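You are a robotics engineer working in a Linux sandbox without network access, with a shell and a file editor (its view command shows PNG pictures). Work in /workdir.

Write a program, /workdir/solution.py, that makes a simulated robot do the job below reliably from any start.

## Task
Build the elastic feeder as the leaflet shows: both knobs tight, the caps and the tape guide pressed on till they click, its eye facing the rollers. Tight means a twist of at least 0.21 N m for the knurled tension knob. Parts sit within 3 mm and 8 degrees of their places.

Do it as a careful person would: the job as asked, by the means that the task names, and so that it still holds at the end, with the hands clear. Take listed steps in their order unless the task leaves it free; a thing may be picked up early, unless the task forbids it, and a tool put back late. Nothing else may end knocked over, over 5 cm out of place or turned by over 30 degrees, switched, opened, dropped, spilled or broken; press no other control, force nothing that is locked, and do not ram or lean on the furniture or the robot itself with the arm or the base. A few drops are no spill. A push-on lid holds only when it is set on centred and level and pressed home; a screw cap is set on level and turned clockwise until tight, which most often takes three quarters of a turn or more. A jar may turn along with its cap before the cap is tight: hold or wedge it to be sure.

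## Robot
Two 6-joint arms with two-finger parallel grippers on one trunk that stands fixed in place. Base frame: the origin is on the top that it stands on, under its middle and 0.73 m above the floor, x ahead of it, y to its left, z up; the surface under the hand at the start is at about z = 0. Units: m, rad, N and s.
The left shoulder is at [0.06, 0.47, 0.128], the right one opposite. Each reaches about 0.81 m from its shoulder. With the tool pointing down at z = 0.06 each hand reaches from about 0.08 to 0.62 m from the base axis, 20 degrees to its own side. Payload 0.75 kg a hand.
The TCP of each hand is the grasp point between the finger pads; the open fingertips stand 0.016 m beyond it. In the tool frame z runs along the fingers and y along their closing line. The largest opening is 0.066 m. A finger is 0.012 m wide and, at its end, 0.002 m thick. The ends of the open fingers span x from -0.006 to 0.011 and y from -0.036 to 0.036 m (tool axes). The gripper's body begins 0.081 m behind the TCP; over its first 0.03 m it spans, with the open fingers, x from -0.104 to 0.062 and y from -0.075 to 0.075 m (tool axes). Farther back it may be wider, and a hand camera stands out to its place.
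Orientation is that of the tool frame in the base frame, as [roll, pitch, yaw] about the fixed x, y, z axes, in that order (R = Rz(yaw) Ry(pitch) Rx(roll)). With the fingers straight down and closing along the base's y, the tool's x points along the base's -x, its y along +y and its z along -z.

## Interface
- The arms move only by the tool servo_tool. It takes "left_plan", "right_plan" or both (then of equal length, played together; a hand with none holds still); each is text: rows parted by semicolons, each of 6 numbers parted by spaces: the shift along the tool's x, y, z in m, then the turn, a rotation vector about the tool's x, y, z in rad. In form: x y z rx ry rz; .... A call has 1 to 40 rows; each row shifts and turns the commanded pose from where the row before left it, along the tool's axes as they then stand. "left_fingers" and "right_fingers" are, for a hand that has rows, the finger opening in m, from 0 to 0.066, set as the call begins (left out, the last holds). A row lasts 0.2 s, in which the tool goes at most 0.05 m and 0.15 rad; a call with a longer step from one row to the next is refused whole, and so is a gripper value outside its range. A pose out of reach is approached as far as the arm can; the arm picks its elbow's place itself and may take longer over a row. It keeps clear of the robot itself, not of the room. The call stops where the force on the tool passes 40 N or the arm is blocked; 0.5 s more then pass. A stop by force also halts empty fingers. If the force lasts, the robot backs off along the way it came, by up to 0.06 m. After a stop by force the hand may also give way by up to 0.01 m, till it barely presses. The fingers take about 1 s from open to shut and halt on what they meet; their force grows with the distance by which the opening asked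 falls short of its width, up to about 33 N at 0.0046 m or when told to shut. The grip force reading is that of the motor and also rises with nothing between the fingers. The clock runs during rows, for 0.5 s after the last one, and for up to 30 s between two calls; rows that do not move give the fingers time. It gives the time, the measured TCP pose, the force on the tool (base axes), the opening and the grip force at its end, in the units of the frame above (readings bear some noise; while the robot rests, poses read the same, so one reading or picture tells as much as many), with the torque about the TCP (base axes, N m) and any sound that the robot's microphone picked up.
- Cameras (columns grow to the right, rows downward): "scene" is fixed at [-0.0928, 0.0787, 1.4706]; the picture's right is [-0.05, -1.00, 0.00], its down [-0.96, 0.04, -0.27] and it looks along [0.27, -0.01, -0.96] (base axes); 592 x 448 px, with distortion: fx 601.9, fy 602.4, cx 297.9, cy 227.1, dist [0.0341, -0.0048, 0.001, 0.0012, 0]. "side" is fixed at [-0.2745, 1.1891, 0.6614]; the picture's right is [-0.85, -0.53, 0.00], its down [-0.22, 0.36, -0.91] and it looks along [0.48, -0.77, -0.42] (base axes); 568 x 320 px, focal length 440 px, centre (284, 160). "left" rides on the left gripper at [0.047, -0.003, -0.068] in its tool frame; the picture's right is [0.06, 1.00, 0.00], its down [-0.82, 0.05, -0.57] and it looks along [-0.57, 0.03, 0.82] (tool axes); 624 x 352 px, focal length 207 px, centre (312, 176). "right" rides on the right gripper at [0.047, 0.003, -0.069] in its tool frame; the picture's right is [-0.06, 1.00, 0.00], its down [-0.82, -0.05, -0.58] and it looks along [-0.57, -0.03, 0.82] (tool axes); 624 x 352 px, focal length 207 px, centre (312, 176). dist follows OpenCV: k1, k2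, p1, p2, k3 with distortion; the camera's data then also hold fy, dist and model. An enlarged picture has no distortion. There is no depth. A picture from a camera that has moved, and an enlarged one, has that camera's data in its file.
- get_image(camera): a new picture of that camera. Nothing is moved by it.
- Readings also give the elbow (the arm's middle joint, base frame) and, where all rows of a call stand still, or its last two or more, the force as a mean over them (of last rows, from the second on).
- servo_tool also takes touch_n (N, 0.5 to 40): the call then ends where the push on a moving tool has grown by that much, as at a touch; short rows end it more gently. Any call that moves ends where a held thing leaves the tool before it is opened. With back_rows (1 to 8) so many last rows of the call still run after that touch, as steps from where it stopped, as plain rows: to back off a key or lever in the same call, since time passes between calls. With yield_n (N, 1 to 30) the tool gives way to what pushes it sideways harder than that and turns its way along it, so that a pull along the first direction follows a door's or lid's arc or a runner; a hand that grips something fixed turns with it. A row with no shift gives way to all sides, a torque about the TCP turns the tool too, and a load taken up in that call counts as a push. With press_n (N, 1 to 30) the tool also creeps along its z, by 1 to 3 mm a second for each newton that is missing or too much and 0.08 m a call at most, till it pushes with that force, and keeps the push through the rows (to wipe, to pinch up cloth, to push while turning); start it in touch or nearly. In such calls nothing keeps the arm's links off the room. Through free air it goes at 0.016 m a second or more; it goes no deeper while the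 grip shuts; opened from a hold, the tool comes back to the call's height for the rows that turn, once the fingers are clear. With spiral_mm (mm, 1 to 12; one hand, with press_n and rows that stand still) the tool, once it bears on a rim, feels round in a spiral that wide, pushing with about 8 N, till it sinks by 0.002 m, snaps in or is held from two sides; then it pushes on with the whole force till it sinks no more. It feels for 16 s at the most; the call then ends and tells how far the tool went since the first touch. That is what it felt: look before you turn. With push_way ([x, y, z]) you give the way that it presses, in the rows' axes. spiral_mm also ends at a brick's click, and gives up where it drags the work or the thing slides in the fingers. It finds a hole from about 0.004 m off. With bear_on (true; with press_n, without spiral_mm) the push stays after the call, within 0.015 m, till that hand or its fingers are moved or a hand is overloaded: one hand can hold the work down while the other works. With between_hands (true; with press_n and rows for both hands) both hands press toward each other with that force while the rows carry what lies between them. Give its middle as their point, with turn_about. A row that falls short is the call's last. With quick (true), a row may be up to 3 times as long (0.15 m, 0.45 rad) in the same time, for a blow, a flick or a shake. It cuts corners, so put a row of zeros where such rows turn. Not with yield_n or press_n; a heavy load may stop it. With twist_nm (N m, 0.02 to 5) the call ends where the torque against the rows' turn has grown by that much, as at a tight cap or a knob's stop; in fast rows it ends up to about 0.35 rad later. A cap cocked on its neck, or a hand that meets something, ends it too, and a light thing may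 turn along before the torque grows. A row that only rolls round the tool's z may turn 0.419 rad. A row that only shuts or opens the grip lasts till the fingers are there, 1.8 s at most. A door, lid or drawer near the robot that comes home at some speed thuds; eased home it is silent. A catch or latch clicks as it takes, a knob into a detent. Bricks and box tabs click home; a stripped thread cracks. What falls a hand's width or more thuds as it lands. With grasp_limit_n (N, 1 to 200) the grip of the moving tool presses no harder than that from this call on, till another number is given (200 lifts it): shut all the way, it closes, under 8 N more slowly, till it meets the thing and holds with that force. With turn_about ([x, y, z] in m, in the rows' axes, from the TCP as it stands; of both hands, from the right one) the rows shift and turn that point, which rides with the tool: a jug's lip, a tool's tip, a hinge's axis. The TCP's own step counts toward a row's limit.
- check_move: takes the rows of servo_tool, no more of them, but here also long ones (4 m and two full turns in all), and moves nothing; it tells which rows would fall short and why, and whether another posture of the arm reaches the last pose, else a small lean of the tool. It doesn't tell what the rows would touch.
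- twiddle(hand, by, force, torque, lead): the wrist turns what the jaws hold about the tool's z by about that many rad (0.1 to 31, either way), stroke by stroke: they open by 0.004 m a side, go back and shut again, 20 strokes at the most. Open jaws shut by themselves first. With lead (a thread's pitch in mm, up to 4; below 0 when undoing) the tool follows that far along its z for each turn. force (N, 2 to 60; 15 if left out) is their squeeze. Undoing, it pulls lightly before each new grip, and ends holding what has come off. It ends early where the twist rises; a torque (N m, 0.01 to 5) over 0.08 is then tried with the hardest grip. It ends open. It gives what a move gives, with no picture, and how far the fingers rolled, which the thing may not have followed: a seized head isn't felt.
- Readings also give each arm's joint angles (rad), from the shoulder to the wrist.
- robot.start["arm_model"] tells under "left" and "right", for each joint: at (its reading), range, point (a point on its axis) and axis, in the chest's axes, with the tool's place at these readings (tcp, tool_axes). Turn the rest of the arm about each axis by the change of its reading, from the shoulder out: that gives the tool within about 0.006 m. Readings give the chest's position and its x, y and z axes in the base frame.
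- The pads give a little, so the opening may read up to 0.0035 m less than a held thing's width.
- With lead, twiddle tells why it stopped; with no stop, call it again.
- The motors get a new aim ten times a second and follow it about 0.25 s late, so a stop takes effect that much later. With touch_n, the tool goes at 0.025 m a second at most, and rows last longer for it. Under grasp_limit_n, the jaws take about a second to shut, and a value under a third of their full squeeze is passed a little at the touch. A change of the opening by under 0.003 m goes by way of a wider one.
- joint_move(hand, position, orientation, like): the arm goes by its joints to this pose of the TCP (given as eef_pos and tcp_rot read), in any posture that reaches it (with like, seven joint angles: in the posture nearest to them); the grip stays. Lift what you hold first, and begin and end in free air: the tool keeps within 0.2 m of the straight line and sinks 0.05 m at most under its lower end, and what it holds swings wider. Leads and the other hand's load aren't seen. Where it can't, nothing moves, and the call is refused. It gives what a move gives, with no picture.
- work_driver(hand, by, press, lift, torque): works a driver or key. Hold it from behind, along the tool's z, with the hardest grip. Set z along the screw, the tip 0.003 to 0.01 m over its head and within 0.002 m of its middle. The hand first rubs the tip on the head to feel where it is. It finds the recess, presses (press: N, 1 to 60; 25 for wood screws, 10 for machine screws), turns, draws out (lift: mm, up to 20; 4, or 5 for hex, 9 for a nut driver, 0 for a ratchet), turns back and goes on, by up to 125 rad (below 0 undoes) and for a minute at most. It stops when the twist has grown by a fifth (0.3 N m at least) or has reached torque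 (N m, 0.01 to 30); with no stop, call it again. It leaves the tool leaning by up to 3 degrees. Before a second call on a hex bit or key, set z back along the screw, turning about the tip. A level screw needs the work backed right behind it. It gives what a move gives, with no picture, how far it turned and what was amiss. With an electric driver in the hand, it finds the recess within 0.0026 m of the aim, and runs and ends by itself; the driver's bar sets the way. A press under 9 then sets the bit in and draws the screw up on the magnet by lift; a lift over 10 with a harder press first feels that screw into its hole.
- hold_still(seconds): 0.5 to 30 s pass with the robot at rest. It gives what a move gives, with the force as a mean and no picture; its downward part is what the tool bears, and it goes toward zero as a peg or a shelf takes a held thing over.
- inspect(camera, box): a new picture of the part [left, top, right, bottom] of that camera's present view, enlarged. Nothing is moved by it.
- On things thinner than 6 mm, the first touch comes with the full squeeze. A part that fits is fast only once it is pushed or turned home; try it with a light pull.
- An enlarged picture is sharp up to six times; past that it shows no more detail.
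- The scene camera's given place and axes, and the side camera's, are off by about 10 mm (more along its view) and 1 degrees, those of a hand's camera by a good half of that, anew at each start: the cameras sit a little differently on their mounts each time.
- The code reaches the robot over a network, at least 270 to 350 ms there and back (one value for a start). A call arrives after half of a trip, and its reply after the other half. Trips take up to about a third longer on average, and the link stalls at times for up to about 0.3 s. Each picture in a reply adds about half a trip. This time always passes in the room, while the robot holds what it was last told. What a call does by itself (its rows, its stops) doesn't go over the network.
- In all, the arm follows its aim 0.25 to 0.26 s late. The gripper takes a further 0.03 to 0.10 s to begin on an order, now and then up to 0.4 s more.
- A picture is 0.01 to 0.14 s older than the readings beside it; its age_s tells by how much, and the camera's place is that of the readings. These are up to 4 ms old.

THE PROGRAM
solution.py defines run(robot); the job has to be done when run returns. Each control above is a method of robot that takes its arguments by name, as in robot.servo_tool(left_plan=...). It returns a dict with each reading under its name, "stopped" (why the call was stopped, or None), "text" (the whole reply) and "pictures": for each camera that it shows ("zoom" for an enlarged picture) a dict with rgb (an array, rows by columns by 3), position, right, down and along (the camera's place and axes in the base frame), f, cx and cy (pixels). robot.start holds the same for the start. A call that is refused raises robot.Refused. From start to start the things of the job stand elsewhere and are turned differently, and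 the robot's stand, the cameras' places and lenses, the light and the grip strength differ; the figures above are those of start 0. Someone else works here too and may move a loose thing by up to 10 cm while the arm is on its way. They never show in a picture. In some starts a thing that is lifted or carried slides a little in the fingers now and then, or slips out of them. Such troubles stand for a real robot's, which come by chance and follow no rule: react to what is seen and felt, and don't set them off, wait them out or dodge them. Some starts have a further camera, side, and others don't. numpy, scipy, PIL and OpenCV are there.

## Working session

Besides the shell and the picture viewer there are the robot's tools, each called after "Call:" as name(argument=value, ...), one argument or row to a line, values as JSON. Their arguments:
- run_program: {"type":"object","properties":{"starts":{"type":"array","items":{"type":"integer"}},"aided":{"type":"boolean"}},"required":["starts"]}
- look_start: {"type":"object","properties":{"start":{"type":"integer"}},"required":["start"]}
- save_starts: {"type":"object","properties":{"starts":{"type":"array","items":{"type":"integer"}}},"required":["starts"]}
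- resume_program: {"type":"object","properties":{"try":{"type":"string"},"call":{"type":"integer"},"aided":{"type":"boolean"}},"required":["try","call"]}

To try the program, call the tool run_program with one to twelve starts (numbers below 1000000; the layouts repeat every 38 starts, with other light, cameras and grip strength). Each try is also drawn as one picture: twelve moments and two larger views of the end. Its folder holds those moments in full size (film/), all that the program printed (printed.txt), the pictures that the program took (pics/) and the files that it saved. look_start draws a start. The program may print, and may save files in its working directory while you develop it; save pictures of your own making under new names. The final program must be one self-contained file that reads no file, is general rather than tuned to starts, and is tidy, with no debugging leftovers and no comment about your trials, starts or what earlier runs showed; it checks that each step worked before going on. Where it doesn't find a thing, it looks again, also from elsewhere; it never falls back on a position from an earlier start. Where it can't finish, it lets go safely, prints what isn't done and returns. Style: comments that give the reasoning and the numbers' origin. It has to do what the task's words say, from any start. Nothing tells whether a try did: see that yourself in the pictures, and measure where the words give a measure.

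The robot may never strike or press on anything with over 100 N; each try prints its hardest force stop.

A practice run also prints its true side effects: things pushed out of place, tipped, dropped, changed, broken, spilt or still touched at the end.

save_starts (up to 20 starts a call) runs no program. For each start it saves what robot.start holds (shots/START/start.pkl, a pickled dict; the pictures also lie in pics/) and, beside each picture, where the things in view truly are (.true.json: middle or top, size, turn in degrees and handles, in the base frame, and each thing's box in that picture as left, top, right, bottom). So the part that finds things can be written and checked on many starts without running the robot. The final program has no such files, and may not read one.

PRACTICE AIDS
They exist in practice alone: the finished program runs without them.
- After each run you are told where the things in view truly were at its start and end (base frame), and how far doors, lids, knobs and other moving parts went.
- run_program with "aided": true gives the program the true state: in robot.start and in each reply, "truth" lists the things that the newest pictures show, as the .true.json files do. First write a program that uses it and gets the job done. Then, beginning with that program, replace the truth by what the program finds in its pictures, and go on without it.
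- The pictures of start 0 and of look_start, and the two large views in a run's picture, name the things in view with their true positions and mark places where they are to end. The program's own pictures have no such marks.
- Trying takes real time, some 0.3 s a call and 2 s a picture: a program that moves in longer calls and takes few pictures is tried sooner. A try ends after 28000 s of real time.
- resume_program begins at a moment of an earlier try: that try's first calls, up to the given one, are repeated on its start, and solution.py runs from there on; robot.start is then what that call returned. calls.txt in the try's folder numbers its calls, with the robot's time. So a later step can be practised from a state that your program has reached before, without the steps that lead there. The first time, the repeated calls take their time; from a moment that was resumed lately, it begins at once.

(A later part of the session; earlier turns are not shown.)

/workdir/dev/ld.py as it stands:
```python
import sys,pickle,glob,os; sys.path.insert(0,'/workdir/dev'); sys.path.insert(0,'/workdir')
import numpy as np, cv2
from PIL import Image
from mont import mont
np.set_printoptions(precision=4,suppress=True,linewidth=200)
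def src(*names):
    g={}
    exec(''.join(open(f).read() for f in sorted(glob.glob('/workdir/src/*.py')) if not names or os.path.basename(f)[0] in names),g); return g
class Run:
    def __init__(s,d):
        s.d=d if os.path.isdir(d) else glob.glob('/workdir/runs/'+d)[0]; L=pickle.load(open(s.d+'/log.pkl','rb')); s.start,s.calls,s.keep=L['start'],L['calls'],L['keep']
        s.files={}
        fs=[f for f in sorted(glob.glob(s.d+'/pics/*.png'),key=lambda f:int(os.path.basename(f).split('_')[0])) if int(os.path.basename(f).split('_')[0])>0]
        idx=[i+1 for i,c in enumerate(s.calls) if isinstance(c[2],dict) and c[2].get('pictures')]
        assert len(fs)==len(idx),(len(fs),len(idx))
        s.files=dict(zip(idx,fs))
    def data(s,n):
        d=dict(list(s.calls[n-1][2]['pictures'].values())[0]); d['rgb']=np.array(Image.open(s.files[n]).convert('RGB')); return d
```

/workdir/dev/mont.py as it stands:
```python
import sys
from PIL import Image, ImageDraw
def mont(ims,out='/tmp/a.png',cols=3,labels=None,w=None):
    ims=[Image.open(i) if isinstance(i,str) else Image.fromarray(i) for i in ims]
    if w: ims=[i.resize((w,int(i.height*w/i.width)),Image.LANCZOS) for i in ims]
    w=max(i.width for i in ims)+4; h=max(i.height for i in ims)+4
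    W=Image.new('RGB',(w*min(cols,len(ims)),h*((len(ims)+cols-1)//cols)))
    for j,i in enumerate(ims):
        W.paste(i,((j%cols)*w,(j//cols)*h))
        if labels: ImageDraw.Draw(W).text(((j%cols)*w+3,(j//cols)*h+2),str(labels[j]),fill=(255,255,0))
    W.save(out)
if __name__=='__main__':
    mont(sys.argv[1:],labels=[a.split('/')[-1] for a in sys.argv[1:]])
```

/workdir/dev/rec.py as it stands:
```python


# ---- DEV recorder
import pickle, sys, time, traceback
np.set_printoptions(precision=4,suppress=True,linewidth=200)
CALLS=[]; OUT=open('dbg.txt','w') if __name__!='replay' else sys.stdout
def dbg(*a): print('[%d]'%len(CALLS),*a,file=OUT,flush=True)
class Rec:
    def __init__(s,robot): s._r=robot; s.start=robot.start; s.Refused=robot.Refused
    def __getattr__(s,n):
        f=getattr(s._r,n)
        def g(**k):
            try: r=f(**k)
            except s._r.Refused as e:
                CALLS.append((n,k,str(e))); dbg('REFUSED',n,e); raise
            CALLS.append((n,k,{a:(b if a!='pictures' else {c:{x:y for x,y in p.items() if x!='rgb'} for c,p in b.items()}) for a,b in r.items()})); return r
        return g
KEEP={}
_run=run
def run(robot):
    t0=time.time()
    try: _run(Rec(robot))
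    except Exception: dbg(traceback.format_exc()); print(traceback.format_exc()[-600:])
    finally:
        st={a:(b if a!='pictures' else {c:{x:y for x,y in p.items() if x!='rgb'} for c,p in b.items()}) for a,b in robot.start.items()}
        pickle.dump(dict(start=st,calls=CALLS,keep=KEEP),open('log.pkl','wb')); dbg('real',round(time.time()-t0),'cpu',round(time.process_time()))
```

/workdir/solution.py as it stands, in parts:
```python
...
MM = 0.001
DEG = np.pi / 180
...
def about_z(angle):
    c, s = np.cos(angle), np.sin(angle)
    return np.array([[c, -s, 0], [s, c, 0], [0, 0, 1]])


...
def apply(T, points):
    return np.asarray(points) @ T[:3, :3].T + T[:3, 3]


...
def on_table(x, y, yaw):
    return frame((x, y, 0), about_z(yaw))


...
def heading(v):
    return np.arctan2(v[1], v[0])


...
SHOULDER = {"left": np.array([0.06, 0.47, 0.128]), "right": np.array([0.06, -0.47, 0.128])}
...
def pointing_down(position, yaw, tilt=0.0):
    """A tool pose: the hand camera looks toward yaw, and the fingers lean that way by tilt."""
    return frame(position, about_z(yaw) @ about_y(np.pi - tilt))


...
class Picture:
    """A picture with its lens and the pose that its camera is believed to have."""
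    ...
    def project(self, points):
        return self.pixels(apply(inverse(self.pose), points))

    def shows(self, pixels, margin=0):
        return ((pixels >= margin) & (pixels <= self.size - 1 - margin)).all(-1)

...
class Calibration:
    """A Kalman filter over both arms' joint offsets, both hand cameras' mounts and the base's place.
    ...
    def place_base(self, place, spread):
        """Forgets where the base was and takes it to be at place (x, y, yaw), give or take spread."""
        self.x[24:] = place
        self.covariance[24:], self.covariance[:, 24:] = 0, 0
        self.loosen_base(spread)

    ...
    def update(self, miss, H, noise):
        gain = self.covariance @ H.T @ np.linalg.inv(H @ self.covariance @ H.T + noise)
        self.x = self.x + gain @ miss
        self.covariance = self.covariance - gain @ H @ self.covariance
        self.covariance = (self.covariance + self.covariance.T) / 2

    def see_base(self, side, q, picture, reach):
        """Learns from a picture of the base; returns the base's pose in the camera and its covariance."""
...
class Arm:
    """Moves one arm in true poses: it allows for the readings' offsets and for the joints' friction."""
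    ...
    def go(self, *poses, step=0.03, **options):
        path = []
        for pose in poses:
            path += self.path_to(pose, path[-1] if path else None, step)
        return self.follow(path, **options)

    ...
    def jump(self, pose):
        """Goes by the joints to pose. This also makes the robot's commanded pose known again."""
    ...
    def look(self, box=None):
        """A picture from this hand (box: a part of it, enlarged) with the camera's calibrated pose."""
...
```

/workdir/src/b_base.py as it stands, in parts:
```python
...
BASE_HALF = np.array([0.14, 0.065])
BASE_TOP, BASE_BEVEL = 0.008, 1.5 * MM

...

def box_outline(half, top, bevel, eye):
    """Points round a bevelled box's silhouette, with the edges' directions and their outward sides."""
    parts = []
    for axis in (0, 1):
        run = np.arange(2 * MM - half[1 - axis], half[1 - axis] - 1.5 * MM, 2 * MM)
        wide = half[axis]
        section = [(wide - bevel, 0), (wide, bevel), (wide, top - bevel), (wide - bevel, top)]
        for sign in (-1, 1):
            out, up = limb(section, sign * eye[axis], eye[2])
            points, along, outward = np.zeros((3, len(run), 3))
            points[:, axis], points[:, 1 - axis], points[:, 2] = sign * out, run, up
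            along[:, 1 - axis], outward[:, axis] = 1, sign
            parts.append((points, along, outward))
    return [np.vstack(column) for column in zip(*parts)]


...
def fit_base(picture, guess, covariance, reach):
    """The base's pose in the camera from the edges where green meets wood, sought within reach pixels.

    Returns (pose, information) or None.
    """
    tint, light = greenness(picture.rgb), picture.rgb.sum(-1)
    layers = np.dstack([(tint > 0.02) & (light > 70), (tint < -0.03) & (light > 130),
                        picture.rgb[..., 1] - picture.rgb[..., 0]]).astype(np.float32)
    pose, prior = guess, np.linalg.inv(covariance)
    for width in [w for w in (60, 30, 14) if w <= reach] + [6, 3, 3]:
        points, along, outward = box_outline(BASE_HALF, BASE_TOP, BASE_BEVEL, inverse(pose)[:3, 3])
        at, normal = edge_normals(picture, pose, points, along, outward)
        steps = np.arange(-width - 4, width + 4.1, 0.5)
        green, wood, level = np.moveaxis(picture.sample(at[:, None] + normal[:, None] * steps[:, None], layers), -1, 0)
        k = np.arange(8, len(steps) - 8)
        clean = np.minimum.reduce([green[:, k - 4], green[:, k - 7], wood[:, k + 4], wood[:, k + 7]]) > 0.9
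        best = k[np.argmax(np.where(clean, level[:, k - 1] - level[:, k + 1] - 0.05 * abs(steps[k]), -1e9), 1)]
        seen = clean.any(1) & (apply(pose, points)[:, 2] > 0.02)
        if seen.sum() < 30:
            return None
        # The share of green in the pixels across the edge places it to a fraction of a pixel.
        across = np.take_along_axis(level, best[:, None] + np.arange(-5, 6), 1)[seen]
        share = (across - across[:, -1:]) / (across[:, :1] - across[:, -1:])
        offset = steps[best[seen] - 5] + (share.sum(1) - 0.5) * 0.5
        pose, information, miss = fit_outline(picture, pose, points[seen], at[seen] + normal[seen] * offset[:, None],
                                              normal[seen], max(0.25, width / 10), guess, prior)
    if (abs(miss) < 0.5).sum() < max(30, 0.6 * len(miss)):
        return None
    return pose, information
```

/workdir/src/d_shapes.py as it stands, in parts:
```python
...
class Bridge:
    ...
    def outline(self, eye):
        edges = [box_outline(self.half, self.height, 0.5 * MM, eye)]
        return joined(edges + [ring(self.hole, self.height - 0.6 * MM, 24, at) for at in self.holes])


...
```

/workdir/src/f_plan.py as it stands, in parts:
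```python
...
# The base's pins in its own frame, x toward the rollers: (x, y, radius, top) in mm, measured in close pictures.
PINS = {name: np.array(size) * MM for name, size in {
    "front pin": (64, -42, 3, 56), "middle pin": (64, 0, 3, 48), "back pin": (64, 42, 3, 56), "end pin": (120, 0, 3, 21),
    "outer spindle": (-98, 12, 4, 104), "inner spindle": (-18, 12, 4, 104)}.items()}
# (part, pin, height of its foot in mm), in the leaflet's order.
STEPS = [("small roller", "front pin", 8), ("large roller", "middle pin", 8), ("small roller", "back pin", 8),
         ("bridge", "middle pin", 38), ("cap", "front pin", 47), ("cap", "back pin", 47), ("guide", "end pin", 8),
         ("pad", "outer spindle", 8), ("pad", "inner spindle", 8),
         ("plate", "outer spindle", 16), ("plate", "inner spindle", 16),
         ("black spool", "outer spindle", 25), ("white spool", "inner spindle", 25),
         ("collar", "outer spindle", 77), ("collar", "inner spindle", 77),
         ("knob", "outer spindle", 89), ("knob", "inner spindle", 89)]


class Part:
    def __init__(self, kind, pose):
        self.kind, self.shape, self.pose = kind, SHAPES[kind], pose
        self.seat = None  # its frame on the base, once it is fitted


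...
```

```bash
cd /workdir
python - <<'E'
s=open('/workdir/src/b_base.py').read()
s=s.replace("BASE_TOP, BASE_BEVEL = 0.008, 1.5 * MM","BASE_FOOT, BASE_TOP, BASE_BEVEL = 5 * MM, 13 * MM, 1.5 * MM  # the plate stands on feet")
s=s.replace("def box_outline(half, top, bevel, eye):","def box_outline(half, foot, top, bevel, eye):")
s=s.replace("[(wide - bevel, 0), (wide, bevel), (wide, top - bevel)","[(wide - bevel, foot), (wide, foot + bevel), (wide, top - bevel)")
s=s.replace("box_outline(BASE_HALF, BASE_TOP,","box_outline(BASE_HALF, BASE_FOOT, BASE_TOP,")
open('/workdir/src/b_base.py','w').write(s)
s=open('/workdir/src/d_shapes.py').read()
s=s.replace("box_outline(self.half, self.height,","box_outline(self.half, 0, self.height,")
open('/workdir/src/d_shapes.py','w').write(s)
s=open('/workdir/src/f_plan.py').read()
a=s.index("PINS = {"); b=s.index("class Part:")
s=s[:a]+'''PINS = {name: np.array(size) * MM for name, size in {
    "front pin": (64, -42, 3, 60.5), "middle pin": (64, 0, 3, 52.5), "back pin": (64, 42, 3, 60.5), "end pin": (120, 0, 3, 26),
    "outer spindle": (-98, 12, 4, 104.5), "inner spindle": (-18, 12, 4, 104.5)}.items()}
# (part, pin, height of its foot in mm), in the leaflet's order.
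STEPS = [("small roller", "front pin", 13), ("large roller", "middle pin", 13), ("small roller", "back pin", 13),
         ("bridge", "middle pin", 43), ("cap", "front pin", 52), ("cap", "back pin", 52), ("guide", "end pin", 13),
         ("pad", "outer spindle", 13), ("pad", "inner spindle", 13),
         ("plate", "outer spindle", 21), ("plate", "inner spindle", 21),
         ("black spool", "outer spindle", 30), ("white spool", "inner spindle", 30),
         ("collar", "outer spindle", 82), ("collar", "inner spindle", 82),
         ("knob", "outer spindle", 94), ("knob", "inner spindle", 94)]


'''+s[b:]
open('/workdir/src/f_plan.py','w').write(s)
E
cat > dev/e8.py <<'E'


def run(robot):
    cal=Calibration(); arms=[Arm(robot,h,cal) for h in('left','right')]; KEEP['z']=[]
    b=[t for t in robot.start['truth'] if t['name']=='feeder base'][0]
    cal.place_base(b['centre'][:2]+[b['yaw']*DEG],.01)
    for a in arms: a.park=pointing_down([.12,.76*np.sign(SHOULDER[a.side][1]),.3],1.36*np.sign(SHOULDER[a.side][1])); a.jump(pointing_down([.33,.5*np.sign(SHOULDER[a.side][1]),.3],0)); a.go(a.park)
    pic=Picture(robot.get_image(camera='scene')['pictures']['scene']); KEEP['z'].append(('scene',len(CALLS)))
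    g=np.array([[x,y,0] for x in np.arange(.05,.68,.02) for y in np.arange(-.54,.64,.02)]); at=pic.project(g); at=at[pic.shows(at)]
    lo,hi=at.min(0),at.max(0); size=pic.size/2.6; n=np.ceil((hi-lo-30)/(size-30)).astype(int)
    for x in np.linspace(lo[0],hi[0]-size[0],n[0]):
        for y in np.linspace(lo[1],hi[1]-size[1],n[1]):
            if ((at>[x+15,y+15])&(at<np.array([x,y])+size-15)).all(1).any():
                robot.inspect(camera='scene',box=[int(max(v,0)) for v in (x,y,x+size[0],y+size[1])]); KEEP['z'].append(('tile',len(CALLS)))
    for a in arms:
        h=a.side; c=np.array(b['centre'][:2]); hd=heading(c-SHOULDER[h][:2]); u=np.array([np.cos(hd),np.sin(hd)]); sg=np.sign(SHOULDER[h][1])
        a.go(pointing_down([.33,.5*sg,.3],0),pointing_down([*(c-u*.1),.24],hd))
        for k,(back,z,yaw,tilt) in enumerate([(.1,.24,0,0),(.1,.2,1.3,0),(.1,.2,-1.3,0),(.02,.17,0,.45),(.2,.2,0,.3)]):
            a.go(pointing_down([*(c-u*back),z],hd+yaw,tilt),rest=1); pic=a.look(); f=cal.see_base(h,a.q,pic,60 if k<3 else 14); dbg(h,k,f and round(f[2],1))
            KEEP['z'].append(('hand',len(CALLS),h,a.q))
        for ang,r in((-.5,.4),(0,.42),(.2,.25)):
            a.go(pointing_down([*(SHOULDER[h][:2]+r*about_z(ang*sg)[:2,0]),.2],ang*sg),rest=1); a.look(); KEEP['z'].append(('hand',len(CALLS),h,a.q))
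        if h=='left':
            a.go(pointing_down([.3,.08,.25],0,.5),rest=1); a.look(); KEEP['z'].append(('leaf',len(CALLS),h,a.q)); a.look([150,90,474,273]); KEEP['z'].append(('leafz',len(CALLS),h,a.q))
        a.go(pointing_down([.33,.5*sg,.3],0),a.park)
    KEEP['cal']=(cal.x,cal.covariance,cal.given_mount)
E
cat src/*.py dev/e8.py dev/rec.py > solution.py && python -c "import solution"; cat > /tmp/m.py <<'E'
import sys; sys.path.insert(0,'/workdir/dev')
from ld import *
import json
G=src(); globals().update(G)
for n in range(20):
    T=json.load(open(f'/workdir/shots/{n}/pics/000_scene.true.json'))['things']; b=[t for t in T if t['name']=='feeder base']
    if not b: continue
    B=on_table(*b[0]['centre'][:2],b[0]['yaw']*DEG)
    print(n,b[0]['yaw'],[round(min(np.linalg.norm(apply(B,[*PINS[p][:2],0])[:2]-s[:2]) for s in SHOULDER.values()),2) for p in PINS],end=' | ' if n%2==0 else '\n')
E
python /tmp/m.py | sed 's/np.float64//g'
```

```text
0 -90.0 [(0.5), (0.52), (0.54), (0.47), (0.43), (0.5)] | 1 -84.0 [(0.49), (0.5), (0.52), (0.5), (0.36), (0.43)]
2 108.0 [(0.46), (0.45), (0.45), (0.4), (0.41), (0.47)] | 3 93.0 [(0.35), (0.34), (0.33), (0.29), (0.48), (0.41)]
4 -71.0 [(0.47), (0.5), (0.5), (0.45), (0.33), (0.41)] | 5 -10.0 [(0.46), (0.43), (0.4), (0.47), (0.34), (0.37)]
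6 -87.0 [(0.48), (0.5), (0.52), (0.45), (0.43), (0.5)] | 7 -116.0 [(0.45), (0.44), (0.44), (0.39), (0.44), (0.49)]
8 -90.0 [(0.46), (0.48), (0.49), (0.42), (0.38), (0.45)] | 9 78.0 [(0.33), (0.3), (0.28), (0.26), (0.43), (0.36)]
10 87.0 [(0.44), (0.41), (0.39), (0.37), (0.44), (0.48)] | 11 -90.0 [(0.39), (0.41), (0.43), (0.36), (0.49), (0.48)]
12 -70.0 [(0.51), (0.52), (0.52), (0.51), (0.36), (0.44)] | 13 -87.0 [(0.38), (0.4), (0.43), (0.36), (0.5), (0.48)]
14 -89.0 [(0.48), (0.5), (0.52), (0.47), (0.36), (0.43)] | 15 -17.0 [(0.4), (0.37), (0.34), (0.41), (0.25), (0.3)]
16 2.0 [(0.55), (0.52), (0.48), (0.55), (0.42), (0.46)] | 17 -82.0 [(0.43), (0.46), (0.49), (0.42), (0.46), (0.53)]
18 -99.0 [(0.51), (0.53), (0.56), (0.49), (0.54), (0.59)] | 19 -96.0 [(0.44), (0.44), (0.46), (0.39), (0.4), (0.47)]
```

Call:
run_program(
  starts=[0,1,2,3,4,5,6,8,9,11,15,17],
  aided=true,
)

```text
start 0: the program ran to its end; ended at 98 s after 50 calls; force stops 0; side effects: none; picture: runs/012_start0/film.png
truly, at the start (base frame, m): feeder base middle [0.325, 0.04, 0.052], turned -90.0 degrees; brake pad middle [0.458, -0.072, 0.004], turned 61.0 degrees; spool plate middle [0.439, 0.291, 0.005], turned 11.0 degrees; black elastic spool middle [0.28, 0.525, 0.026], turned -174.0 degrees; spool collar middle [0.484, 0.085, 0.006], turned -25.0 degrees; brake pad middle [0.339, 0.405, 0.004], turned 49.0 degrees; spool plate middle [0.599, 0.422, 0.005], turned -106.0 degrees; white elastic spool middle [0.631, 0.327, 0.026], turned -9.0 degrees; spool collar middle [0.329, 0.237, 0.006], turned -53.0 degrees; small roller middle [0.217, -0.057, 0.015], turned -146.0 degrees; large roller middle [0.464, -0.245, 0.015], turned -86.0 degrees; small roller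 middle [0.377, -0.317, 0.015], turned -4.0 degrees; roller bridge middle [0.208, -0.329, 0.005], turned 16.0 degrees; knurled tension knob middle [0.255, -0.227, 0.008], turned -74.0 degrees; knurled tension knob middle [0.309, -0.137, 0.008], turned -93.0 degrees; pin cap middle [0.418, -0.178, 0.009], turned 156.0 degrees
truly, at the end (base frame, m): feeder base middle [0.325, 0.04, 0.052], turned -90.0 degrees; brake pad middle [0.458, -0.072, 0.004], turned 61.0 degrees; spool plate middle [0.439, 0.291, 0.005], turned 11.0 degrees; black elastic spool middle [0.28, 0.525, 0.026], turned -174.0 degrees; spool collar middle [0.484, 0.085, 0.006], turned -25.0 degrees; brake pad middle [0.339, 0.405, 0.004], turned 49.0 degrees; spool plate middle [0.599, 0.422, 0.005], turned -106.0 degrees; white elastic spool middle [0.631, 0.327, 0.026], turned -9.0 degrees; spool collar middle [0.329, 0.237, 0.006], turned -53.0 degrees; small roller middle [0.217, -0.057, 0.015], turned -146.0 degrees; large roller middle [0.464, -0.245, 0.015], turned -86.0 degrees; small roller middle [0.377, -0.317, 0.015], turned -4.0 degrees; roller bridge middle [0.208, -0.329, 0.005], turned 16.0 degrees; knurled tension knob middle [0.255, -0.227, 0.008], turned -74.0 degrees; knurled tension knob middle [0.309, -0.137, 0.008], turned -93.0 degrees; pin cap middle [0.418, -0.178, 0.009], turned 156.0 degrees

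start 1: the program ran to its end; ended at 99 s after 53 calls; force stops 0; side effects: none; picture: runs/012_start1/film.png
truly, at the start (base frame, m): feeder base middle [0.285, 0.086, 0.052], turned -84.0 degrees; brake pad middle [0.326, 0.422, 0.004], turned 92.0 degrees; spool plate middle [0.143, 0.252, 0.005], turned -42.0 degrees; black elastic spool middle [0.429, 0.386, 0.026], turned 108.0 degrees; spool collar middle [0.426, 0.106, 0.006], turned -91.0 degrees; brake pad middle [0.524, 0.355, 0.004], turned 80.0 degrees; spool plate middle [0.351, 0.292, 0.005], turned -154.0 degrees; white elastic spool middle [0.208, 0.392, 0.026], turned -172.0 degrees; spool collar middle [0.411, 0.018, 0.006], turned -16.0 degrees; small roller middle [0.165, -0.046, 0.015], turned -132.0 degrees; large roller middle [0.522, -0.32, 0.015], turned 55.0 degrees; small roller middle [0.469, 0.171, 0.015], turned -151.0 degrees; roller bridge middle [0.281, -0.243, 0.005], turned -23.0 degrees; knurled tension knob middle [0.367, -0.211, 0.008], turned -103.0 degrees; knurled tension knob middle [0.445, -0.337, 0.008], turned -23.0 degrees; pin cap middle [0.392, -0.066, 0.009], turned 47.0 degrees
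truly, at the end (base frame, m): feeder base middle [0.285, 0.086, 0.052], turned -84.0 degrees; brake pad middle [0.326, 0.422, 0.004], turned 92.0 degrees; spool plate middle [0.143, 0.252, 0.005], turned -42.0 degrees; black elastic spool middle [0.429, 0.386, 0.026], turned 108.0 degrees; spool collar middle [0.426, 0.106, 0.006], turned -91.0 degrees; brake pad middle [0.524, 0.355, 0.004], turned 80.0 degrees; spool plate middle [0.351, 0.292, 0.005], turned -154.0 degrees; white elastic spool middle [0.208, 0.392, 0.026], turned -172.0 degrees; spool collar middle [0.411, 0.018, 0.006], turned -16.0 degrees; small roller middle [0.165, -0.046, 0.015], turned -132.0 degrees; large roller middle [0.522, -0.32, 0.015], turned 55.0 degrees; small roller middle [0.469, 0.171, 0.015], turned -151.0 degrees; roller bridge middle [0.281, -0.243, 0.005], turned -23.0 degrees; knurled tension knob middle [0.367, -0.211, 0.008], turned -103.0 degrees; knurled tension knob middle [0.445, -0.337, 0.008], turned -23.0 degrees; pin cap middle [0.392, -0.066, 0.009], turned 47.0 degrees

start 2: the program ran to its end; ended at 104 s after 53 calls; force stops 0; side effects: none; picture: runs/012_start2/film.png
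truly, at the start (base frame, m): feeder base middle [0.239, -0.016, 0.052], turned 108.0 degrees; brake pad middle [0.388, 0.155, 0.004], turned 170.0 degrees; spool plate middle [0.348, 0.457, 0.005], turned 101.0 degrees; black elastic spool middle [0.192, 0.188, 0.026], turned -98.0 degrees; spool collar middle [0.261, 0.249, 0.006], turned -49.0 degrees; brake pad middle [0.423, 0.038, 0.004], turned 130.0 degrees; spool plate middle [0.406, 0.264, 0.005], turned 140.0 degrees; white elastic spool middle [0.576, 0.331, 0.026], turned 86.0 degrees; spool collar middle [0.399, 0.365, 0.006], turned 77.0 degrees; small roller middle [0.39, -0.31, 0.015], turned -4.0 degrees; large roller middle [0.409, -0.093, 0.015], turned -168.0 degrees; small roller middle [0.5, -0.381, 0.015], turned 38.0 degrees; roller bridge middle [0.32, -0.416, 0.005], turned 2.0 degrees; knurled tension knob middle [0.576, -0.279, 0.008], turned 142.0 degrees; knurled tension knob middle [0.144, -0.261, 0.008], turned 126.0 degrees; pin cap middle [0.301, -0.195, 0.009], turned 107.0 degrees
truly, at the end (base frame, m): feeder base middle [0.239, -0.016, 0.052], turned 108.0 degrees; brake pad middle [0.388, 0.155, 0.004], turned 170.0 degrees; spool plate middle [0.348, 0.457, 0.005], turned 101.0 degrees; black elastic spool middle [0.192, 0.188, 0.026], turned -98.0 degrees; spool collar middle [0.261, 0.249, 0.006], turned -49.0 degrees; brake pad middle [0.423, 0.038, 0.004], turned 130.0 degrees; spool plate middle [0.406, 0.264, 0.005], turned 140.0 degrees; white elastic spool middle [0.576, 0.331, 0.026], turned 86.0 degrees; spool collar middle [0.399, 0.365, 0.006], turned 77.0 degrees; small roller middle [0.39, -0.31, 0.015], turned -4.0 degrees; large roller middle [0.409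, -0.093, 0.015], turned -168.0 degrees; small roller middle [0.5, -0.381, 0.015], turned 38.0 degrees; roller bridge middle [0.32, -0.416, 0.005], turned 2.0 degrees; knurled tension knob middle [0.576, -0.279, 0.008], turned 142.0 degrees; knurled tension knob middle [0.144, -0.261, 0.008], turned 126.0 degrees; pin cap middle [0.301, -0.195, 0.009], turned 107.0 degrees

start 3: the program ran to its end; ended at 103 s after 53 calls; force stops 0; side effects: none; picture: runs/012_start3/film.png
truly, at the start (base frame, m): feeder base middle [0.188, 0.092, 0.052], turned 93.0 degrees; brake pad middle [0.381, 0.482, 0.004], turned 180.0 degrees; spool plate middle [0.431, -0.032, 0.005], turned 87.0 degrees; black elastic spool middle [0.385, 0.392, 0.026], turned 114.0 degrees; spool collar middle [0.339, 0.278, 0.006], turned 150.0 degrees; brake pad middle [0.529, 0.335, 0.004], turned 118.0 degrees; spool plate middle [0.453, 0.25, 0.005], turned 75.0 degrees; white elastic spool middle [0.272, 0.288, 0.026], turned 167.0 degrees; spool collar middle [0.312, 0.387, 0.006], turned -145.0 degrees; small roller middle [0.327, 0.056, 0.015], turned 41.0 degrees; large roller middle [0.477, -0.258, 0.015], turned -50.0 degrees; small roller middle [0.44, 0.055, 0.015], turned 80.0 degrees; roller bridge middle [0.352, -0.139, 0.005], turned -75.0 degrees; knurled tension knob middle [0.253, -0.431, 0.008], turned -18.0 degrees; knurled tension knob middle [0.362, -0.078, 0.008], turned 1.0 degrees; pin cap middle [0.369, -0.237, 0.009], turned -99.0 degrees
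truly, at the end (base frame, m): feeder base middle [0.188, 0.092, 0.052], turned 93.0 degrees; brake pad middle [0.381, 0.482, 0.004], turned 180.0 degrees; spool plate middle [0.431, -0.032, 0.005], turned 87.0 degrees; black elastic spool middle [0.385, 0.392, 0.026], turned 114.0 degrees; spool collar middle [0.339, 0.278, 0.006], turned 150.0 degrees; brake pad middle [0.529, 0.335, 0.004], turned 118.0 degrees; spool plate middle [0.453, 0.25, 0.005], turned 75.0 degrees; white elastic spool middle [0.272, 0.288, 0.026], turned 167.0 degrees; spool collar middle [0.312, 0.387, 0.006], turned -145.0 degrees; small roller middle [0.327, 0.056, 0.015], turned 41.0 degrees; large roller middle [0.477, -0.258, 0.015], turned -50.0 degrees; small roller middle [0.44, 0.055, 0.015], turned 80.0 degrees; roller bridge middle [0.352, -0.139, 0.005], turned -75.0 degrees; knurled tension knob middle [0.253, -0.431, 0.008], turned -18.0 degrees; knurled tension knob middle [0.362, -0.078, 0.008], turned 1.0 degrees; pin cap middle [0.369, -0.237, 0.009], turned -99.0 degrees

start 4: the program ran to its end; ended at 103 s after 50 calls; force stops 0; side effects: none; picture: runs/012_start4/film.png
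truly, at the start (base frame, m): feeder base middle [0.201, 0.061, 0.052], turned -71.0 degrees; brake pad middle [0.346, 0.181, 0.004], turned -156.0 degrees; spool plate middle [0.486, 0.459, 0.005], turned 56.0 degrees; black elastic spool middle [0.369, 0.343, 0.026], turned -41.0 degrees; spool collar middle [0.271, 0.381, 0.006], turned 68.0 degrees; brake pad middle [0.403, 0.223, 0.004], turned 70.0 degrees; spool plate middle [0.497, 0.348, 0.005], turned 110.0 degrees; white elastic spool middle [0.271, 0.566, 0.026], turned 42.0 degrees; spool collar middle [0.456, 0.089, 0.006], turned -126.0 degrees; small roller middle [0.468, 0.156, 0.015], turned 79.0 degrees; large roller middle [0.363, -0.072, 0.015], turned 83.0 degrees; small roller middle [0.344, 0.087, 0.015], turned -16.0 degrees; roller bridge middle [0.343, -0.286, 0.005], turned -168.0 degrees; knurled tension knob middle [0.462, -0.144, 0.008], turned -82.0 degrees; knurled tension knob middle [0.231, -0.169, 0.008], turned 17.0 degrees; pin cap middle [0.395, 0.115, 0.009], turned 94.0 degrees
truly, at the end (base frame, m): feeder base middle [0.201, 0.061, 0.052], turned -71.0 degrees; brake pad middle [0.346, 0.181, 0.004], turned -156.0 degrees; spool plate middle [0.486, 0.459, 0.005], turned 56.0 degrees; black elastic spool middle [0.369, 0.343, 0.026], turned -41.0 degrees; spool collar middle [0.271, 0.381, 0.006], turned 68.0 degrees; brake pad middle [0.403, 0.223, 0.004], turned 70.0 degrees; spool plate middle [0.497, 0.348, 0.005], turned 110.0 degrees; white elastic spool middle [0.271, 0.566, 0.026], turned 42.0 degrees; spool collar middle [0.456, 0.089, 0.006], turned -126.0 degrees; small roller middle [0.468, 0.156, 0.015], turned 79.0 degrees; large roller middle [0.363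, -0.072, 0.015], turned 83.0 degrees; small roller middle [0.344, 0.087, 0.015], turned -16.0 degrees; roller bridge middle [0.343, -0.286, 0.005], turned -168.0 degrees; knurled tension knob middle [0.462, -0.144, 0.008], turned -82.0 degrees; knurled tension knob middle [0.231, -0.169, 0.008], turned 17.0 degrees; pin cap middle [0.395, 0.115, 0.009], turned 94.0 degrees

start 5: the program ran to its end; ended at 103 s after 53 calls; force stops 0; side effects: none; picture: runs/012_start5/film.png
truly, at the start (base frame, m): feeder base middle [0.209, 0.108, 0.052], turned -10.0 degrees; brake pad middle [0.457, 0.229, 0.004], turned 176.0 degrees; spool plate middle [0.366, 0.341, 0.005], turned 32.0 degrees; black elastic spool middle [0.485, 0.444, 0.026], turned -47.0 degrees; spool collar middle [0.402, 0.1, 0.006], turned 93.0 degrees; brake pad middle [0.219, 0.387, 0.004], turned -179.0 degrees; spool plate middle [0.157, 0.294, 0.005], turned -132.0 degrees; white elastic spool middle [0.387, 0.513, 0.026], turned 76.0 degrees; spool collar middle [0.468, 0.123, 0.006], turned -6.0 degrees; small roller middle [0.459, -0.315, 0.015], turned -37.0 degrees; large roller middle [0.527, -0.204, 0.015], turned 155.0 degrees; small roller middle [0.138, -0.308, 0.015], turned 147.0 degrees; roller bridge middle [0.243, -0.026, 0.005], turned 80.0 degrees; knurled tension knob middle [0.161, -0.108, 0.008], turned 145.0 degrees; knurled tension knob middle [0.583, -0.16, 0.008], turned -110.0 degrees; pin cap middle [0.367, -0.024, 0.009], turned -58.0 degrees
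truly, at the end (base frame, m): feeder base middle [0.209, 0.108, 0.052], turned -10.0 degrees; brake pad middle [0.457, 0.229, 0.004], turned 176.0 degrees; spool plate middle [0.366, 0.341, 0.005], turned 32.0 degrees; black elastic spool middle [0.485, 0.444, 0.026], turned -47.0 degrees; spool collar middle [0.402, 0.1, 0.006], turned 93.0 degrees; brake pad middle [0.219, 0.387, 0.004], turned -179.0 degrees; spool plate middle [0.157, 0.294, 0.005], turned -132.0 degrees; white elastic spool middle [0.387, 0.513, 0.026], turned 76.0 degrees; spool collar middle [0.468, 0.123, 0.006], turned -6.0 degrees; small roller middle [0.459, -0.315, 0.015], turned -37.0 degrees; large roller middle [0.527, -0.204, 0.015], turned 155.0 degrees; small roller middle [0.138, -0.308, 0.015], turned 147.0 degrees; roller bridge middle [0.243, -0.026, 0.005], turned 80.0 degrees; knurled tension knob middle [0.161, -0.108, 0.008], turned 145.0 degrees; knurled tension knob middle [0.583, -0.16, 0.008], turned -110.0 degrees; pin cap middle [0.367, -0.024, 0.009], turned -58.0 degrees

start 6: the program ran to its end; ended at 104 s after 53 calls; force stops 0; side effects: none; picture: runs/012_start6/film.png
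truly, at the start (base frame, m): feeder base middle [0.31, 0.022, 0.052], turned -87.0 degrees; brake pad middle [0.43, 0.117, 0.004], turned -117.0 degrees; spool plate middle [0.238, 0.438, 0.005], turned -86.0 degrees; black elastic spool middle [0.604, 0.329, 0.026], turned 111.0 degrees; spool collar middle [0.352, 0.34, 0.006], turned 127.0 degrees; brake pad middle [0.401, 0.219, 0.004], turned -171.0 degrees; spool plate middle [0.317, 0.448, 0.005], turned 7.0 degrees; white elastic spool middle [0.192, 0.227, 0.026], turned 98.0 degrees; spool collar middle [0.496, 0.364, 0.006], turned 105.0 degrees; small roller middle [0.182, -0.291, 0.015], turned -154.0 degrees; large roller middle [0.252, -0.364, 0.015], turned 78.0 degrees; small roller middle [0.49, -0.088, 0.015], turned 38.0 degrees; roller bridge middle [0.42, -0.394, 0.005], turned -66.0 degrees; knurled tension knob middle [0.29, -0.174, 0.008], turned 97.0 degrees; knurled tension knob middle [0.342, -0.246, 0.008], turned -142.0 degrees; pin cap middle [0.412, 0.015, 0.009], turned 69.0 degrees
truly, at the end (base frame, m): feeder base middle [0.31, 0.022, 0.052], turned -87.0 degrees; brake pad middle [0.43, 0.117, 0.004], turned -117.0 degrees; spool plate middle [0.238, 0.438, 0.005], turned -86.0 degrees; black elastic spool middle [0.604, 0.329, 0.026], turned 111.0 degrees; spool collar middle [0.352, 0.34, 0.006], turned 127.0 degrees; brake pad middle [0.401, 0.219, 0.004], turned -171.0 degrees; spool plate middle [0.317, 0.448, 0.005], turned 7.0 degrees; white elastic spool middle [0.192, 0.227, 0.026], turned 98.0 degrees; spool collar middle [0.496, 0.364, 0.006], turned 105.0 degrees; small roller middle [0.182, -0.291, 0.015], turned -154.0 degrees; large roller middle [0.252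, -0.364, 0.015], turned 78.0 degrees; small roller middle [0.49, -0.088, 0.015], turned 38.0 degrees; roller bridge middle [0.42, -0.394, 0.005], turned -66.0 degrees; knurled tension knob middle [0.29, -0.174, 0.008], turned 97.0 degrees; knurled tension knob middle [0.342, -0.246, 0.008], turned -142.0 degrees; pin cap middle [0.412, 0.015, 0.009], turned 69.0 degrees

start 8: the program ran to its end; ended at 101 s after 53 calls; force stops 0; side effects: none; picture: runs/012_start8/film.png
truly, at the start (base frame, m): feeder base middle [0.225, 0.04, 0.052], turned -90.0 degrees; brake pad middle [0.283, 0.33, 0.004], turned -34.0 degrees; spool plate middle [0.279, 0.506, 0.005], turned -103.0 degrees; black elastic spool middle [0.183, 0.288, 0.026], turned 31.0 degrees; spool collar middle [0.352, -0.004, 0.006], turned -125.0 degrees; brake pad middle [0.263, 0.249, 0.004], turned 147.0 degrees; spool plate middle [0.432, 0.319, 0.005], turned 18.0 degrees; white elastic spool middle [0.192, 0.398, 0.026], turned -73.0 degrees; spool collar middle [0.335, 0.133, 0.006], turned 12.0 degrees; small roller middle [0.355, -0.379, 0.015], turned -129.0 degrees; large roller middle [0.351, 0.186, 0.015], turned 158.0 degrees; small roller middle [0.361, -0.326, 0.015], turned -50.0 degrees; roller bridge middle [0.325, -0.158, 0.005], turned -97.0 degrees; knurled tension knob middle [0.397, -0.259, 0.008], turned 98.0 degrees; knurled tension knob middle [0.375, -0.1, 0.008], turned 35.0 degrees; pin cap middle [0.255, -0.454, 0.009], turned 86.0 degrees
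truly, at the end (base frame, m): feeder base middle [0.225, 0.04, 0.052], turned -90.0 degrees; brake pad middle [0.283, 0.33, 0.004], turned -34.0 degrees; spool plate middle [0.279, 0.506, 0.005], turned -103.0 degrees; black elastic spool middle [0.183, 0.288, 0.026], turned 31.0 degrees; spool collar middle [0.352, -0.004, 0.006], turned -125.0 degrees; brake pad middle [0.263, 0.249, 0.004], turned 147.0 degrees; spool plate middle [0.432, 0.319, 0.005], turned 18.0 degrees; white elastic spool middle [0.192, 0.398, 0.026], turned -73.0 degrees; spool collar middle [0.335, 0.133, 0.006], turned 12.0 degrees; small roller middle [0.355, -0.379, 0.015], turned -129.0 degrees; large roller middle [0.351, 0.186, 0.015], turned 158.0 degrees; small roller middle [0.361, -0.326, 0.015], turned -50.0 degrees; roller bridge middle [0.325, -0.158, 0.005], turned -97.0 degrees; knurled tension knob middle [0.397, -0.259, 0.008], turned 98.0 degrees; knurled tension knob middle [0.375, -0.1, 0.008], turned 35.0 degrees; pin cap middle [0.255, -0.454, 0.009], turned 86.0 degrees

start 9: the program ran to its end; ended at 105 s after 53 calls; force stops 0; side effects: none; picture: runs/012_start9/film.png
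truly, at the start (base frame, m): feeder base middle [0.202, 0.147, 0.052], turned 78.0 degrees; brake pad middle [0.42, 0.28, 0.004], turned 176.0 degrees; spool plate middle [0.398, 0.513, 0.005], turned 78.0 degrees; black elastic spool middle [0.214, 0.557, 0.026], turned -87.0 degrees; spool collar middle [0.416, -0.035, 0.006], turned -64.0 degrees; brake pad middle [0.408, 0.07, 0.004], turned -60.0 degrees; spool plate middle [0.432, 0.387, 0.005], turned 63.0 degrees; white elastic spool middle [0.23, 0.427, 0.026], turned -16.0 degrees; spool collar middle [0.329, 0.32, 0.006], turned 179.0 degrees; small roller middle [0.474, -0.176, 0.015], turned -77.0 degrees; large roller middle [0.36, -0.068, 0.015], turned 11.0 degrees; small roller middle [0.333, -0.129, 0.015], turned 40.0 degrees; roller bridge middle [0.191, -0.053, 0.005], turned 104.0 degrees; knurled tension knob middle [0.444, -0.376, 0.008], turned 47.0 degrees; knurled tension knob middle [0.242, -0.27, 0.008], turned 127.0 degrees; pin cap middle [0.479, -0.235, 0.009], turned -121.0 degrees
truly, at the end (base frame, m): feeder base middle [0.202, 0.147, 0.052], turned 78.0 degrees; brake pad middle [0.42, 0.28, 0.004], turned 176.0 degrees; spool plate middle [0.398, 0.513, 0.005], turned 78.0 degrees; black elastic spool middle [0.214, 0.557, 0.026], turned -87.0 degrees; spool collar middle [0.416, -0.035, 0.006], turned -64.0 degrees; brake pad middle [0.408, 0.07, 0.004], turned -60.0 degrees; spool plate middle [0.432, 0.387, 0.005], turned 63.0 degrees; white elastic spool middle [0.23, 0.427, 0.026], turned -16.0 degrees; spool collar middle [0.329, 0.32, 0.006], turned 179.0 degrees; small roller middle [0.474, -0.176, 0.015], turned -77.0 degrees; large roller middle [0.36, -0.068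, 0.015], turned 11.0 degrees; small roller middle [0.333, -0.129, 0.015], turned 40.0 degrees; roller bridge middle [0.191, -0.053, 0.005], turned 104.0 degrees; knurled tension knob middle [0.444, -0.376, 0.008], turned 47.0 degrees; knurled tension knob middle [0.242, -0.27, 0.008], turned 127.0 degrees; pin cap middle [0.479, -0.235, 0.009], turned -121.0 degrees

start 11: the program ran to its end; ended at 103 s after 50 calls; force stops 0; side effects: none; picture: runs/012_start11/film.png
truly, at the start (base frame, m): feeder base middle [0.275, -0.06, 0.052], turned -90.0 degrees; brake pad middle [0.397, 0.036, 0.004], turned -81.0 degrees; spool plate middle [0.383, 0.241, 0.005], turned 14.0 degrees; black elastic spool middle [0.076, 0.334, 0.026], turned -11.0 degrees; spool collar middle [0.379, -0.115, 0.006], turned -132.0 degrees; brake pad middle [0.117, 0.208, 0.004], turned -6.0 degrees; spool plate middle [0.377, 0.139, 0.005], turned 24.0 degrees; white elastic spool middle [0.237, 0.153, 0.026], turned 80.0 degrees; spool collar middle [0.179, 0.332, 0.006], turned -75.0 degrees; small roller middle [0.322, -0.424, 0.015], turned -33.0 degrees; large roller middle [0.619, -0.361, 0.015], turned 115.0 degrees; small roller middle [0.198, -0.326, 0.015], turned -84.0 degrees; roller bridge middle [0.468, -0.322, 0.005], turned 63.0 degrees; knurled tension knob middle [0.378, -0.179, 0.008], turned -177.0 degrees; knurled tension knob middle [0.408, -0.25, 0.008], turned 25.0 degrees; pin cap middle [0.129, -0.126, 0.009], turned 75.0 degrees
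truly, at the end (base frame, m): feeder base middle [0.275, -0.06, 0.052], turned -90.0 degrees; brake pad middle [0.397, 0.036, 0.004], turned -81.0 degrees; spool plate middle [0.383, 0.241, 0.005], turned 14.0 degrees; black elastic spool middle [0.076, 0.334, 0.026], turned -11.0 degrees; spool collar middle [0.379, -0.115, 0.006], turned -132.0 degrees; brake pad middle [0.117, 0.208, 0.004], turned -6.0 degrees; spool plate middle [0.377, 0.139, 0.005], turned 24.0 degrees; white elastic spool middle [0.237, 0.153, 0.026], turned 80.0 degrees; spool collar middle [0.179, 0.332, 0.006], turned -75.0 degrees; small roller middle [0.322, -0.424, 0.015], turned -33.0 degrees; large roller middle [0.619, -0.361, 0.015], turned 115.0 degrees; small roller middle [0.198, -0.326, 0.015], turned -84.0 degrees; roller bridge middle [0.468, -0.322, 0.005], turned 63.0 degrees; knurled tension knob middle [0.378, -0.179, 0.008], turned -177.0 degrees; knurled tension knob middle [0.408, -0.25, 0.008], turned 25.0 degrees; pin cap middle [0.129, -0.126, 0.009], turned 75.0 degrees

start 15: the program ran to its end; ended at 93 s after 53 calls; force stops 0; side effects: none; picture: runs/012_start15/film.png
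truly, at the start (base frame, m): feeder base middle [0.209, 0.186, 0.052], turned -17.0 degrees; brake pad middle [0.187, 0.326, 0.004], turned -21.0 degrees; spool plate middle [0.443, 0.249, 0.005], turned 62.0 degrees; black elastic spool middle [0.443, 0.468, 0.026], turned -170.0 degrees; spool collar middle [0.336, 0.35, 0.006], turned -65.0 degrees; brake pad middle [0.426, 0.153, 0.004], turned 2.0 degrees; spool plate middle [0.222, 0.405, 0.005], turned -36.0 degrees; white elastic spool middle [0.33, 0.467, 0.026], turned 23.0 degrees; spool collar middle [0.414, 0.401, 0.006], turned 133.0 degrees; small roller middle [0.471, -0.118, 0.015], turned 110.0 degrees; large roller middle [0.407, -0.096, 0.015], turned 107.0 degrees; small roller middle [0.348, -0.219, 0.015], turned 176.0 degrees; roller bridge middle [0.435, -0.322, 0.005], turned 128.0 degrees; knurled tension knob middle [0.314, -0.136, 0.008], turned -84.0 degrees; knurled tension knob middle [0.45, -0.197, 0.008], turned -54.0 degrees; pin cap middle [0.267, 0.004, 0.009], turned 74.0 degrees
truly, at the end (base frame, m): feeder base middle [0.209, 0.186, 0.052], turned -17.0 degrees; brake pad middle [0.187, 0.326, 0.004], turned -21.0 degrees; spool plate middle [0.443, 0.249, 0.005], turned 62.0 degrees; black elastic spool middle [0.443, 0.468, 0.026], turned -170.0 degrees; spool collar middle [0.336, 0.35, 0.006], turned -65.0 degrees; brake pad middle [0.426, 0.153, 0.004], turned 2.0 degrees; spool plate middle [0.222, 0.405, 0.005], turned -36.0 degrees; white elastic spool middle [0.33, 0.467, 0.026], turned 23.0 degrees; spool collar middle [0.414, 0.401, 0.006], turned 133.0 degrees; small roller middle [0.471, -0.118, 0.015], turned 110.0 degrees; large roller middle [0.407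, -0.096, 0.015], turned 107.0 degrees; small roller middle [0.348, -0.219, 0.015], turned 176.0 degrees; roller bridge middle [0.435, -0.322, 0.005], turned 128.0 degrees; knurled tension knob middle [0.314, -0.136, 0.008], turned -84.0 degrees; knurled tension knob middle [0.45, -0.197, 0.008], turned -54.0 degrees; pin cap middle [0.267, 0.004, 0.009], turned 74.0 degrees

start 17: the program ran to its end; ended at 98 s after 53 calls; force stops 0; side effects: none; picture: runs/012_start17/film.png
truly, at the start (base frame, m): feeder base middle [0.298, -0.021, 0.052], turned -82.0 degrees; brake pad middle [0.308, 0.43, 0.004], turned 155.0 degrees; spool plate middle [0.267, 0.211, 0.005], turned -135.0 degrees; black elastic spool middle [0.233, 0.313, 0.026], turned 78.0 degrees; spool collar middle [0.459, 0.218, 0.006], turned -124.0 degrees; brake pad middle [0.373, 0.231, 0.004], turned 110.0 degrees; spool plate middle [0.226, 0.472, 0.005], turned -31.0 degrees; white elastic spool middle [0.508, 0.397, 0.026], turned 1.0 degrees; spool collar middle [0.32, 0.334, 0.006], turned 74.0 degrees; small roller middle [0.449, 0.035, 0.015], turned 102.0 degrees; large roller middle [0.398, -0.308, 0.015], turned -43.0 degrees; small roller middle [0.453, -0.206, 0.015], turned -177.0 degrees; roller bridge middle [0.369, -0.474, 0.005], turned 10.0 degrees; knurled tension knob middle [0.471, -0.432, 0.008], turned 102.0 degrees; knurled tension knob middle [0.327, -0.231, 0.008], turned 138.0 degrees; pin cap middle [0.404, -0.214, 0.009], turned 117.0 degrees
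truly, at the end (base frame, m): feeder base middle [0.298, -0.021, 0.052], turned -82.0 degrees; brake pad middle [0.308, 0.43, 0.004], turned 155.0 degrees; spool plate middle [0.267, 0.211, 0.005], turned -135.0 degrees; black elastic spool middle [0.233, 0.313, 0.026], turned 78.0 degrees; spool collar middle [0.459, 0.218, 0.006], turned -124.0 degrees; brake pad middle [0.373, 0.231, 0.004], turned 110.0 degrees; spool plate middle [0.226, 0.472, 0.005], turned -31.0 degrees; white elastic spool middle [0.508, 0.397, 0.026], turned 1.0 degrees; spool collar middle [0.32, 0.334, 0.006], turned 74.0 degrees; small roller middle [0.449, 0.035, 0.015], turned 102.0 degrees; large roller middle [0.398, -0.308, 0.015], turned -43.0 degrees; small roller middle [0.453, -0.206, 0.015], turned -177.0 degrees; roller bridge middle [0.369, -0.474, 0.005], turned 10.0 degrees; knurled tension knob middle [0.471, -0.432, 0.008], turned 102.0 degrees; knurled tension knob middle [0.327, -0.231, 0.008], turned 138.0 degrees; pin cap middle [0.404, -0.214, 0.009], turned 117.0 degrees
```

```bash
cd /workdir
tail -qn1 runs/012_*/dbg.txt | tr '\n' ' '; echo; for f in runs/012_*/dbg.txt; do head -10 $f | awk '{printf "%s ",$4}'; echo; done; cat > /tmp/m.py <<'E'
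import sys; sys.path.insert(0,'/workdir/dev')
from ld import *
ims=[];lab=[]
for d in sorted(glob.glob('/workdir/runs/012_*')):
    r=Run(d); z=[k for k in r.keep['z'] if k[0]=='leafz'][0]; ims.append(r.data(z[1])['rgb'][::-1,::-1].copy()); lab.append(d[-7:])
mont(ims,cols=3,labels=lab,w=560)
E
python /tmp/m.py
```

```text
[50] real 79 cpu 3 [53] real 83 cpu 3 [50] real 96 cpu 4 [53] real 94 cpu 4 [53] real 103 cpu 3 [53] real 90 cpu 3 [53] real 72 cpu 3 [50] real 85 cpu 2 [53] real 67 cpu 4 [53] real 70 cpu 3 [53] real 100 cpu 4 [53] real 69 cpu 4 
2.0 2.5 1.7 4.2 3.2 3.6 4.3 0.8 1.3 7.0 
0.7 1.0 2.2 1.0 4.5 0.9 3.7 0.7 3.3 8.6 
1.0 1.7 4.3 1.4 1.5 1.8 4.5 1.3 2.4 10.3 
0.6 2.7 1.0 2.7 2.7 1.3 5.7 4.6 12.8 6.4 
0.8 0.7 3.3 0.7 1.7 1.8 1.9 1.3 2.7 18.5 
0.2 2.7 1.0 2.6 4.1 1.1 1.2 0.7 2.5 9.7 
1.2 0.7 3.1 1.2 3.0 0.9 2.4 2.3 1.5 9.1 
0.7 1.1 1.1 1.6 0.9 1.9 3.0 0.4 4.5 13.7 
0.8 1.5 3.0 2.7 2.1 2.4 1.9 1.7 3.8 20.5 
1.4 1.6 2.2 2.3 3.3 2.8 4.4 1.1 2.6 5.5 
5.5 4.6 6.5 1.5 1.6 1.9 4.6 6.6 1.5 14.8 
1.6 1.8 3.4 7.0 2.1 4.2 0.8 0.9 2.1 6.8 
```

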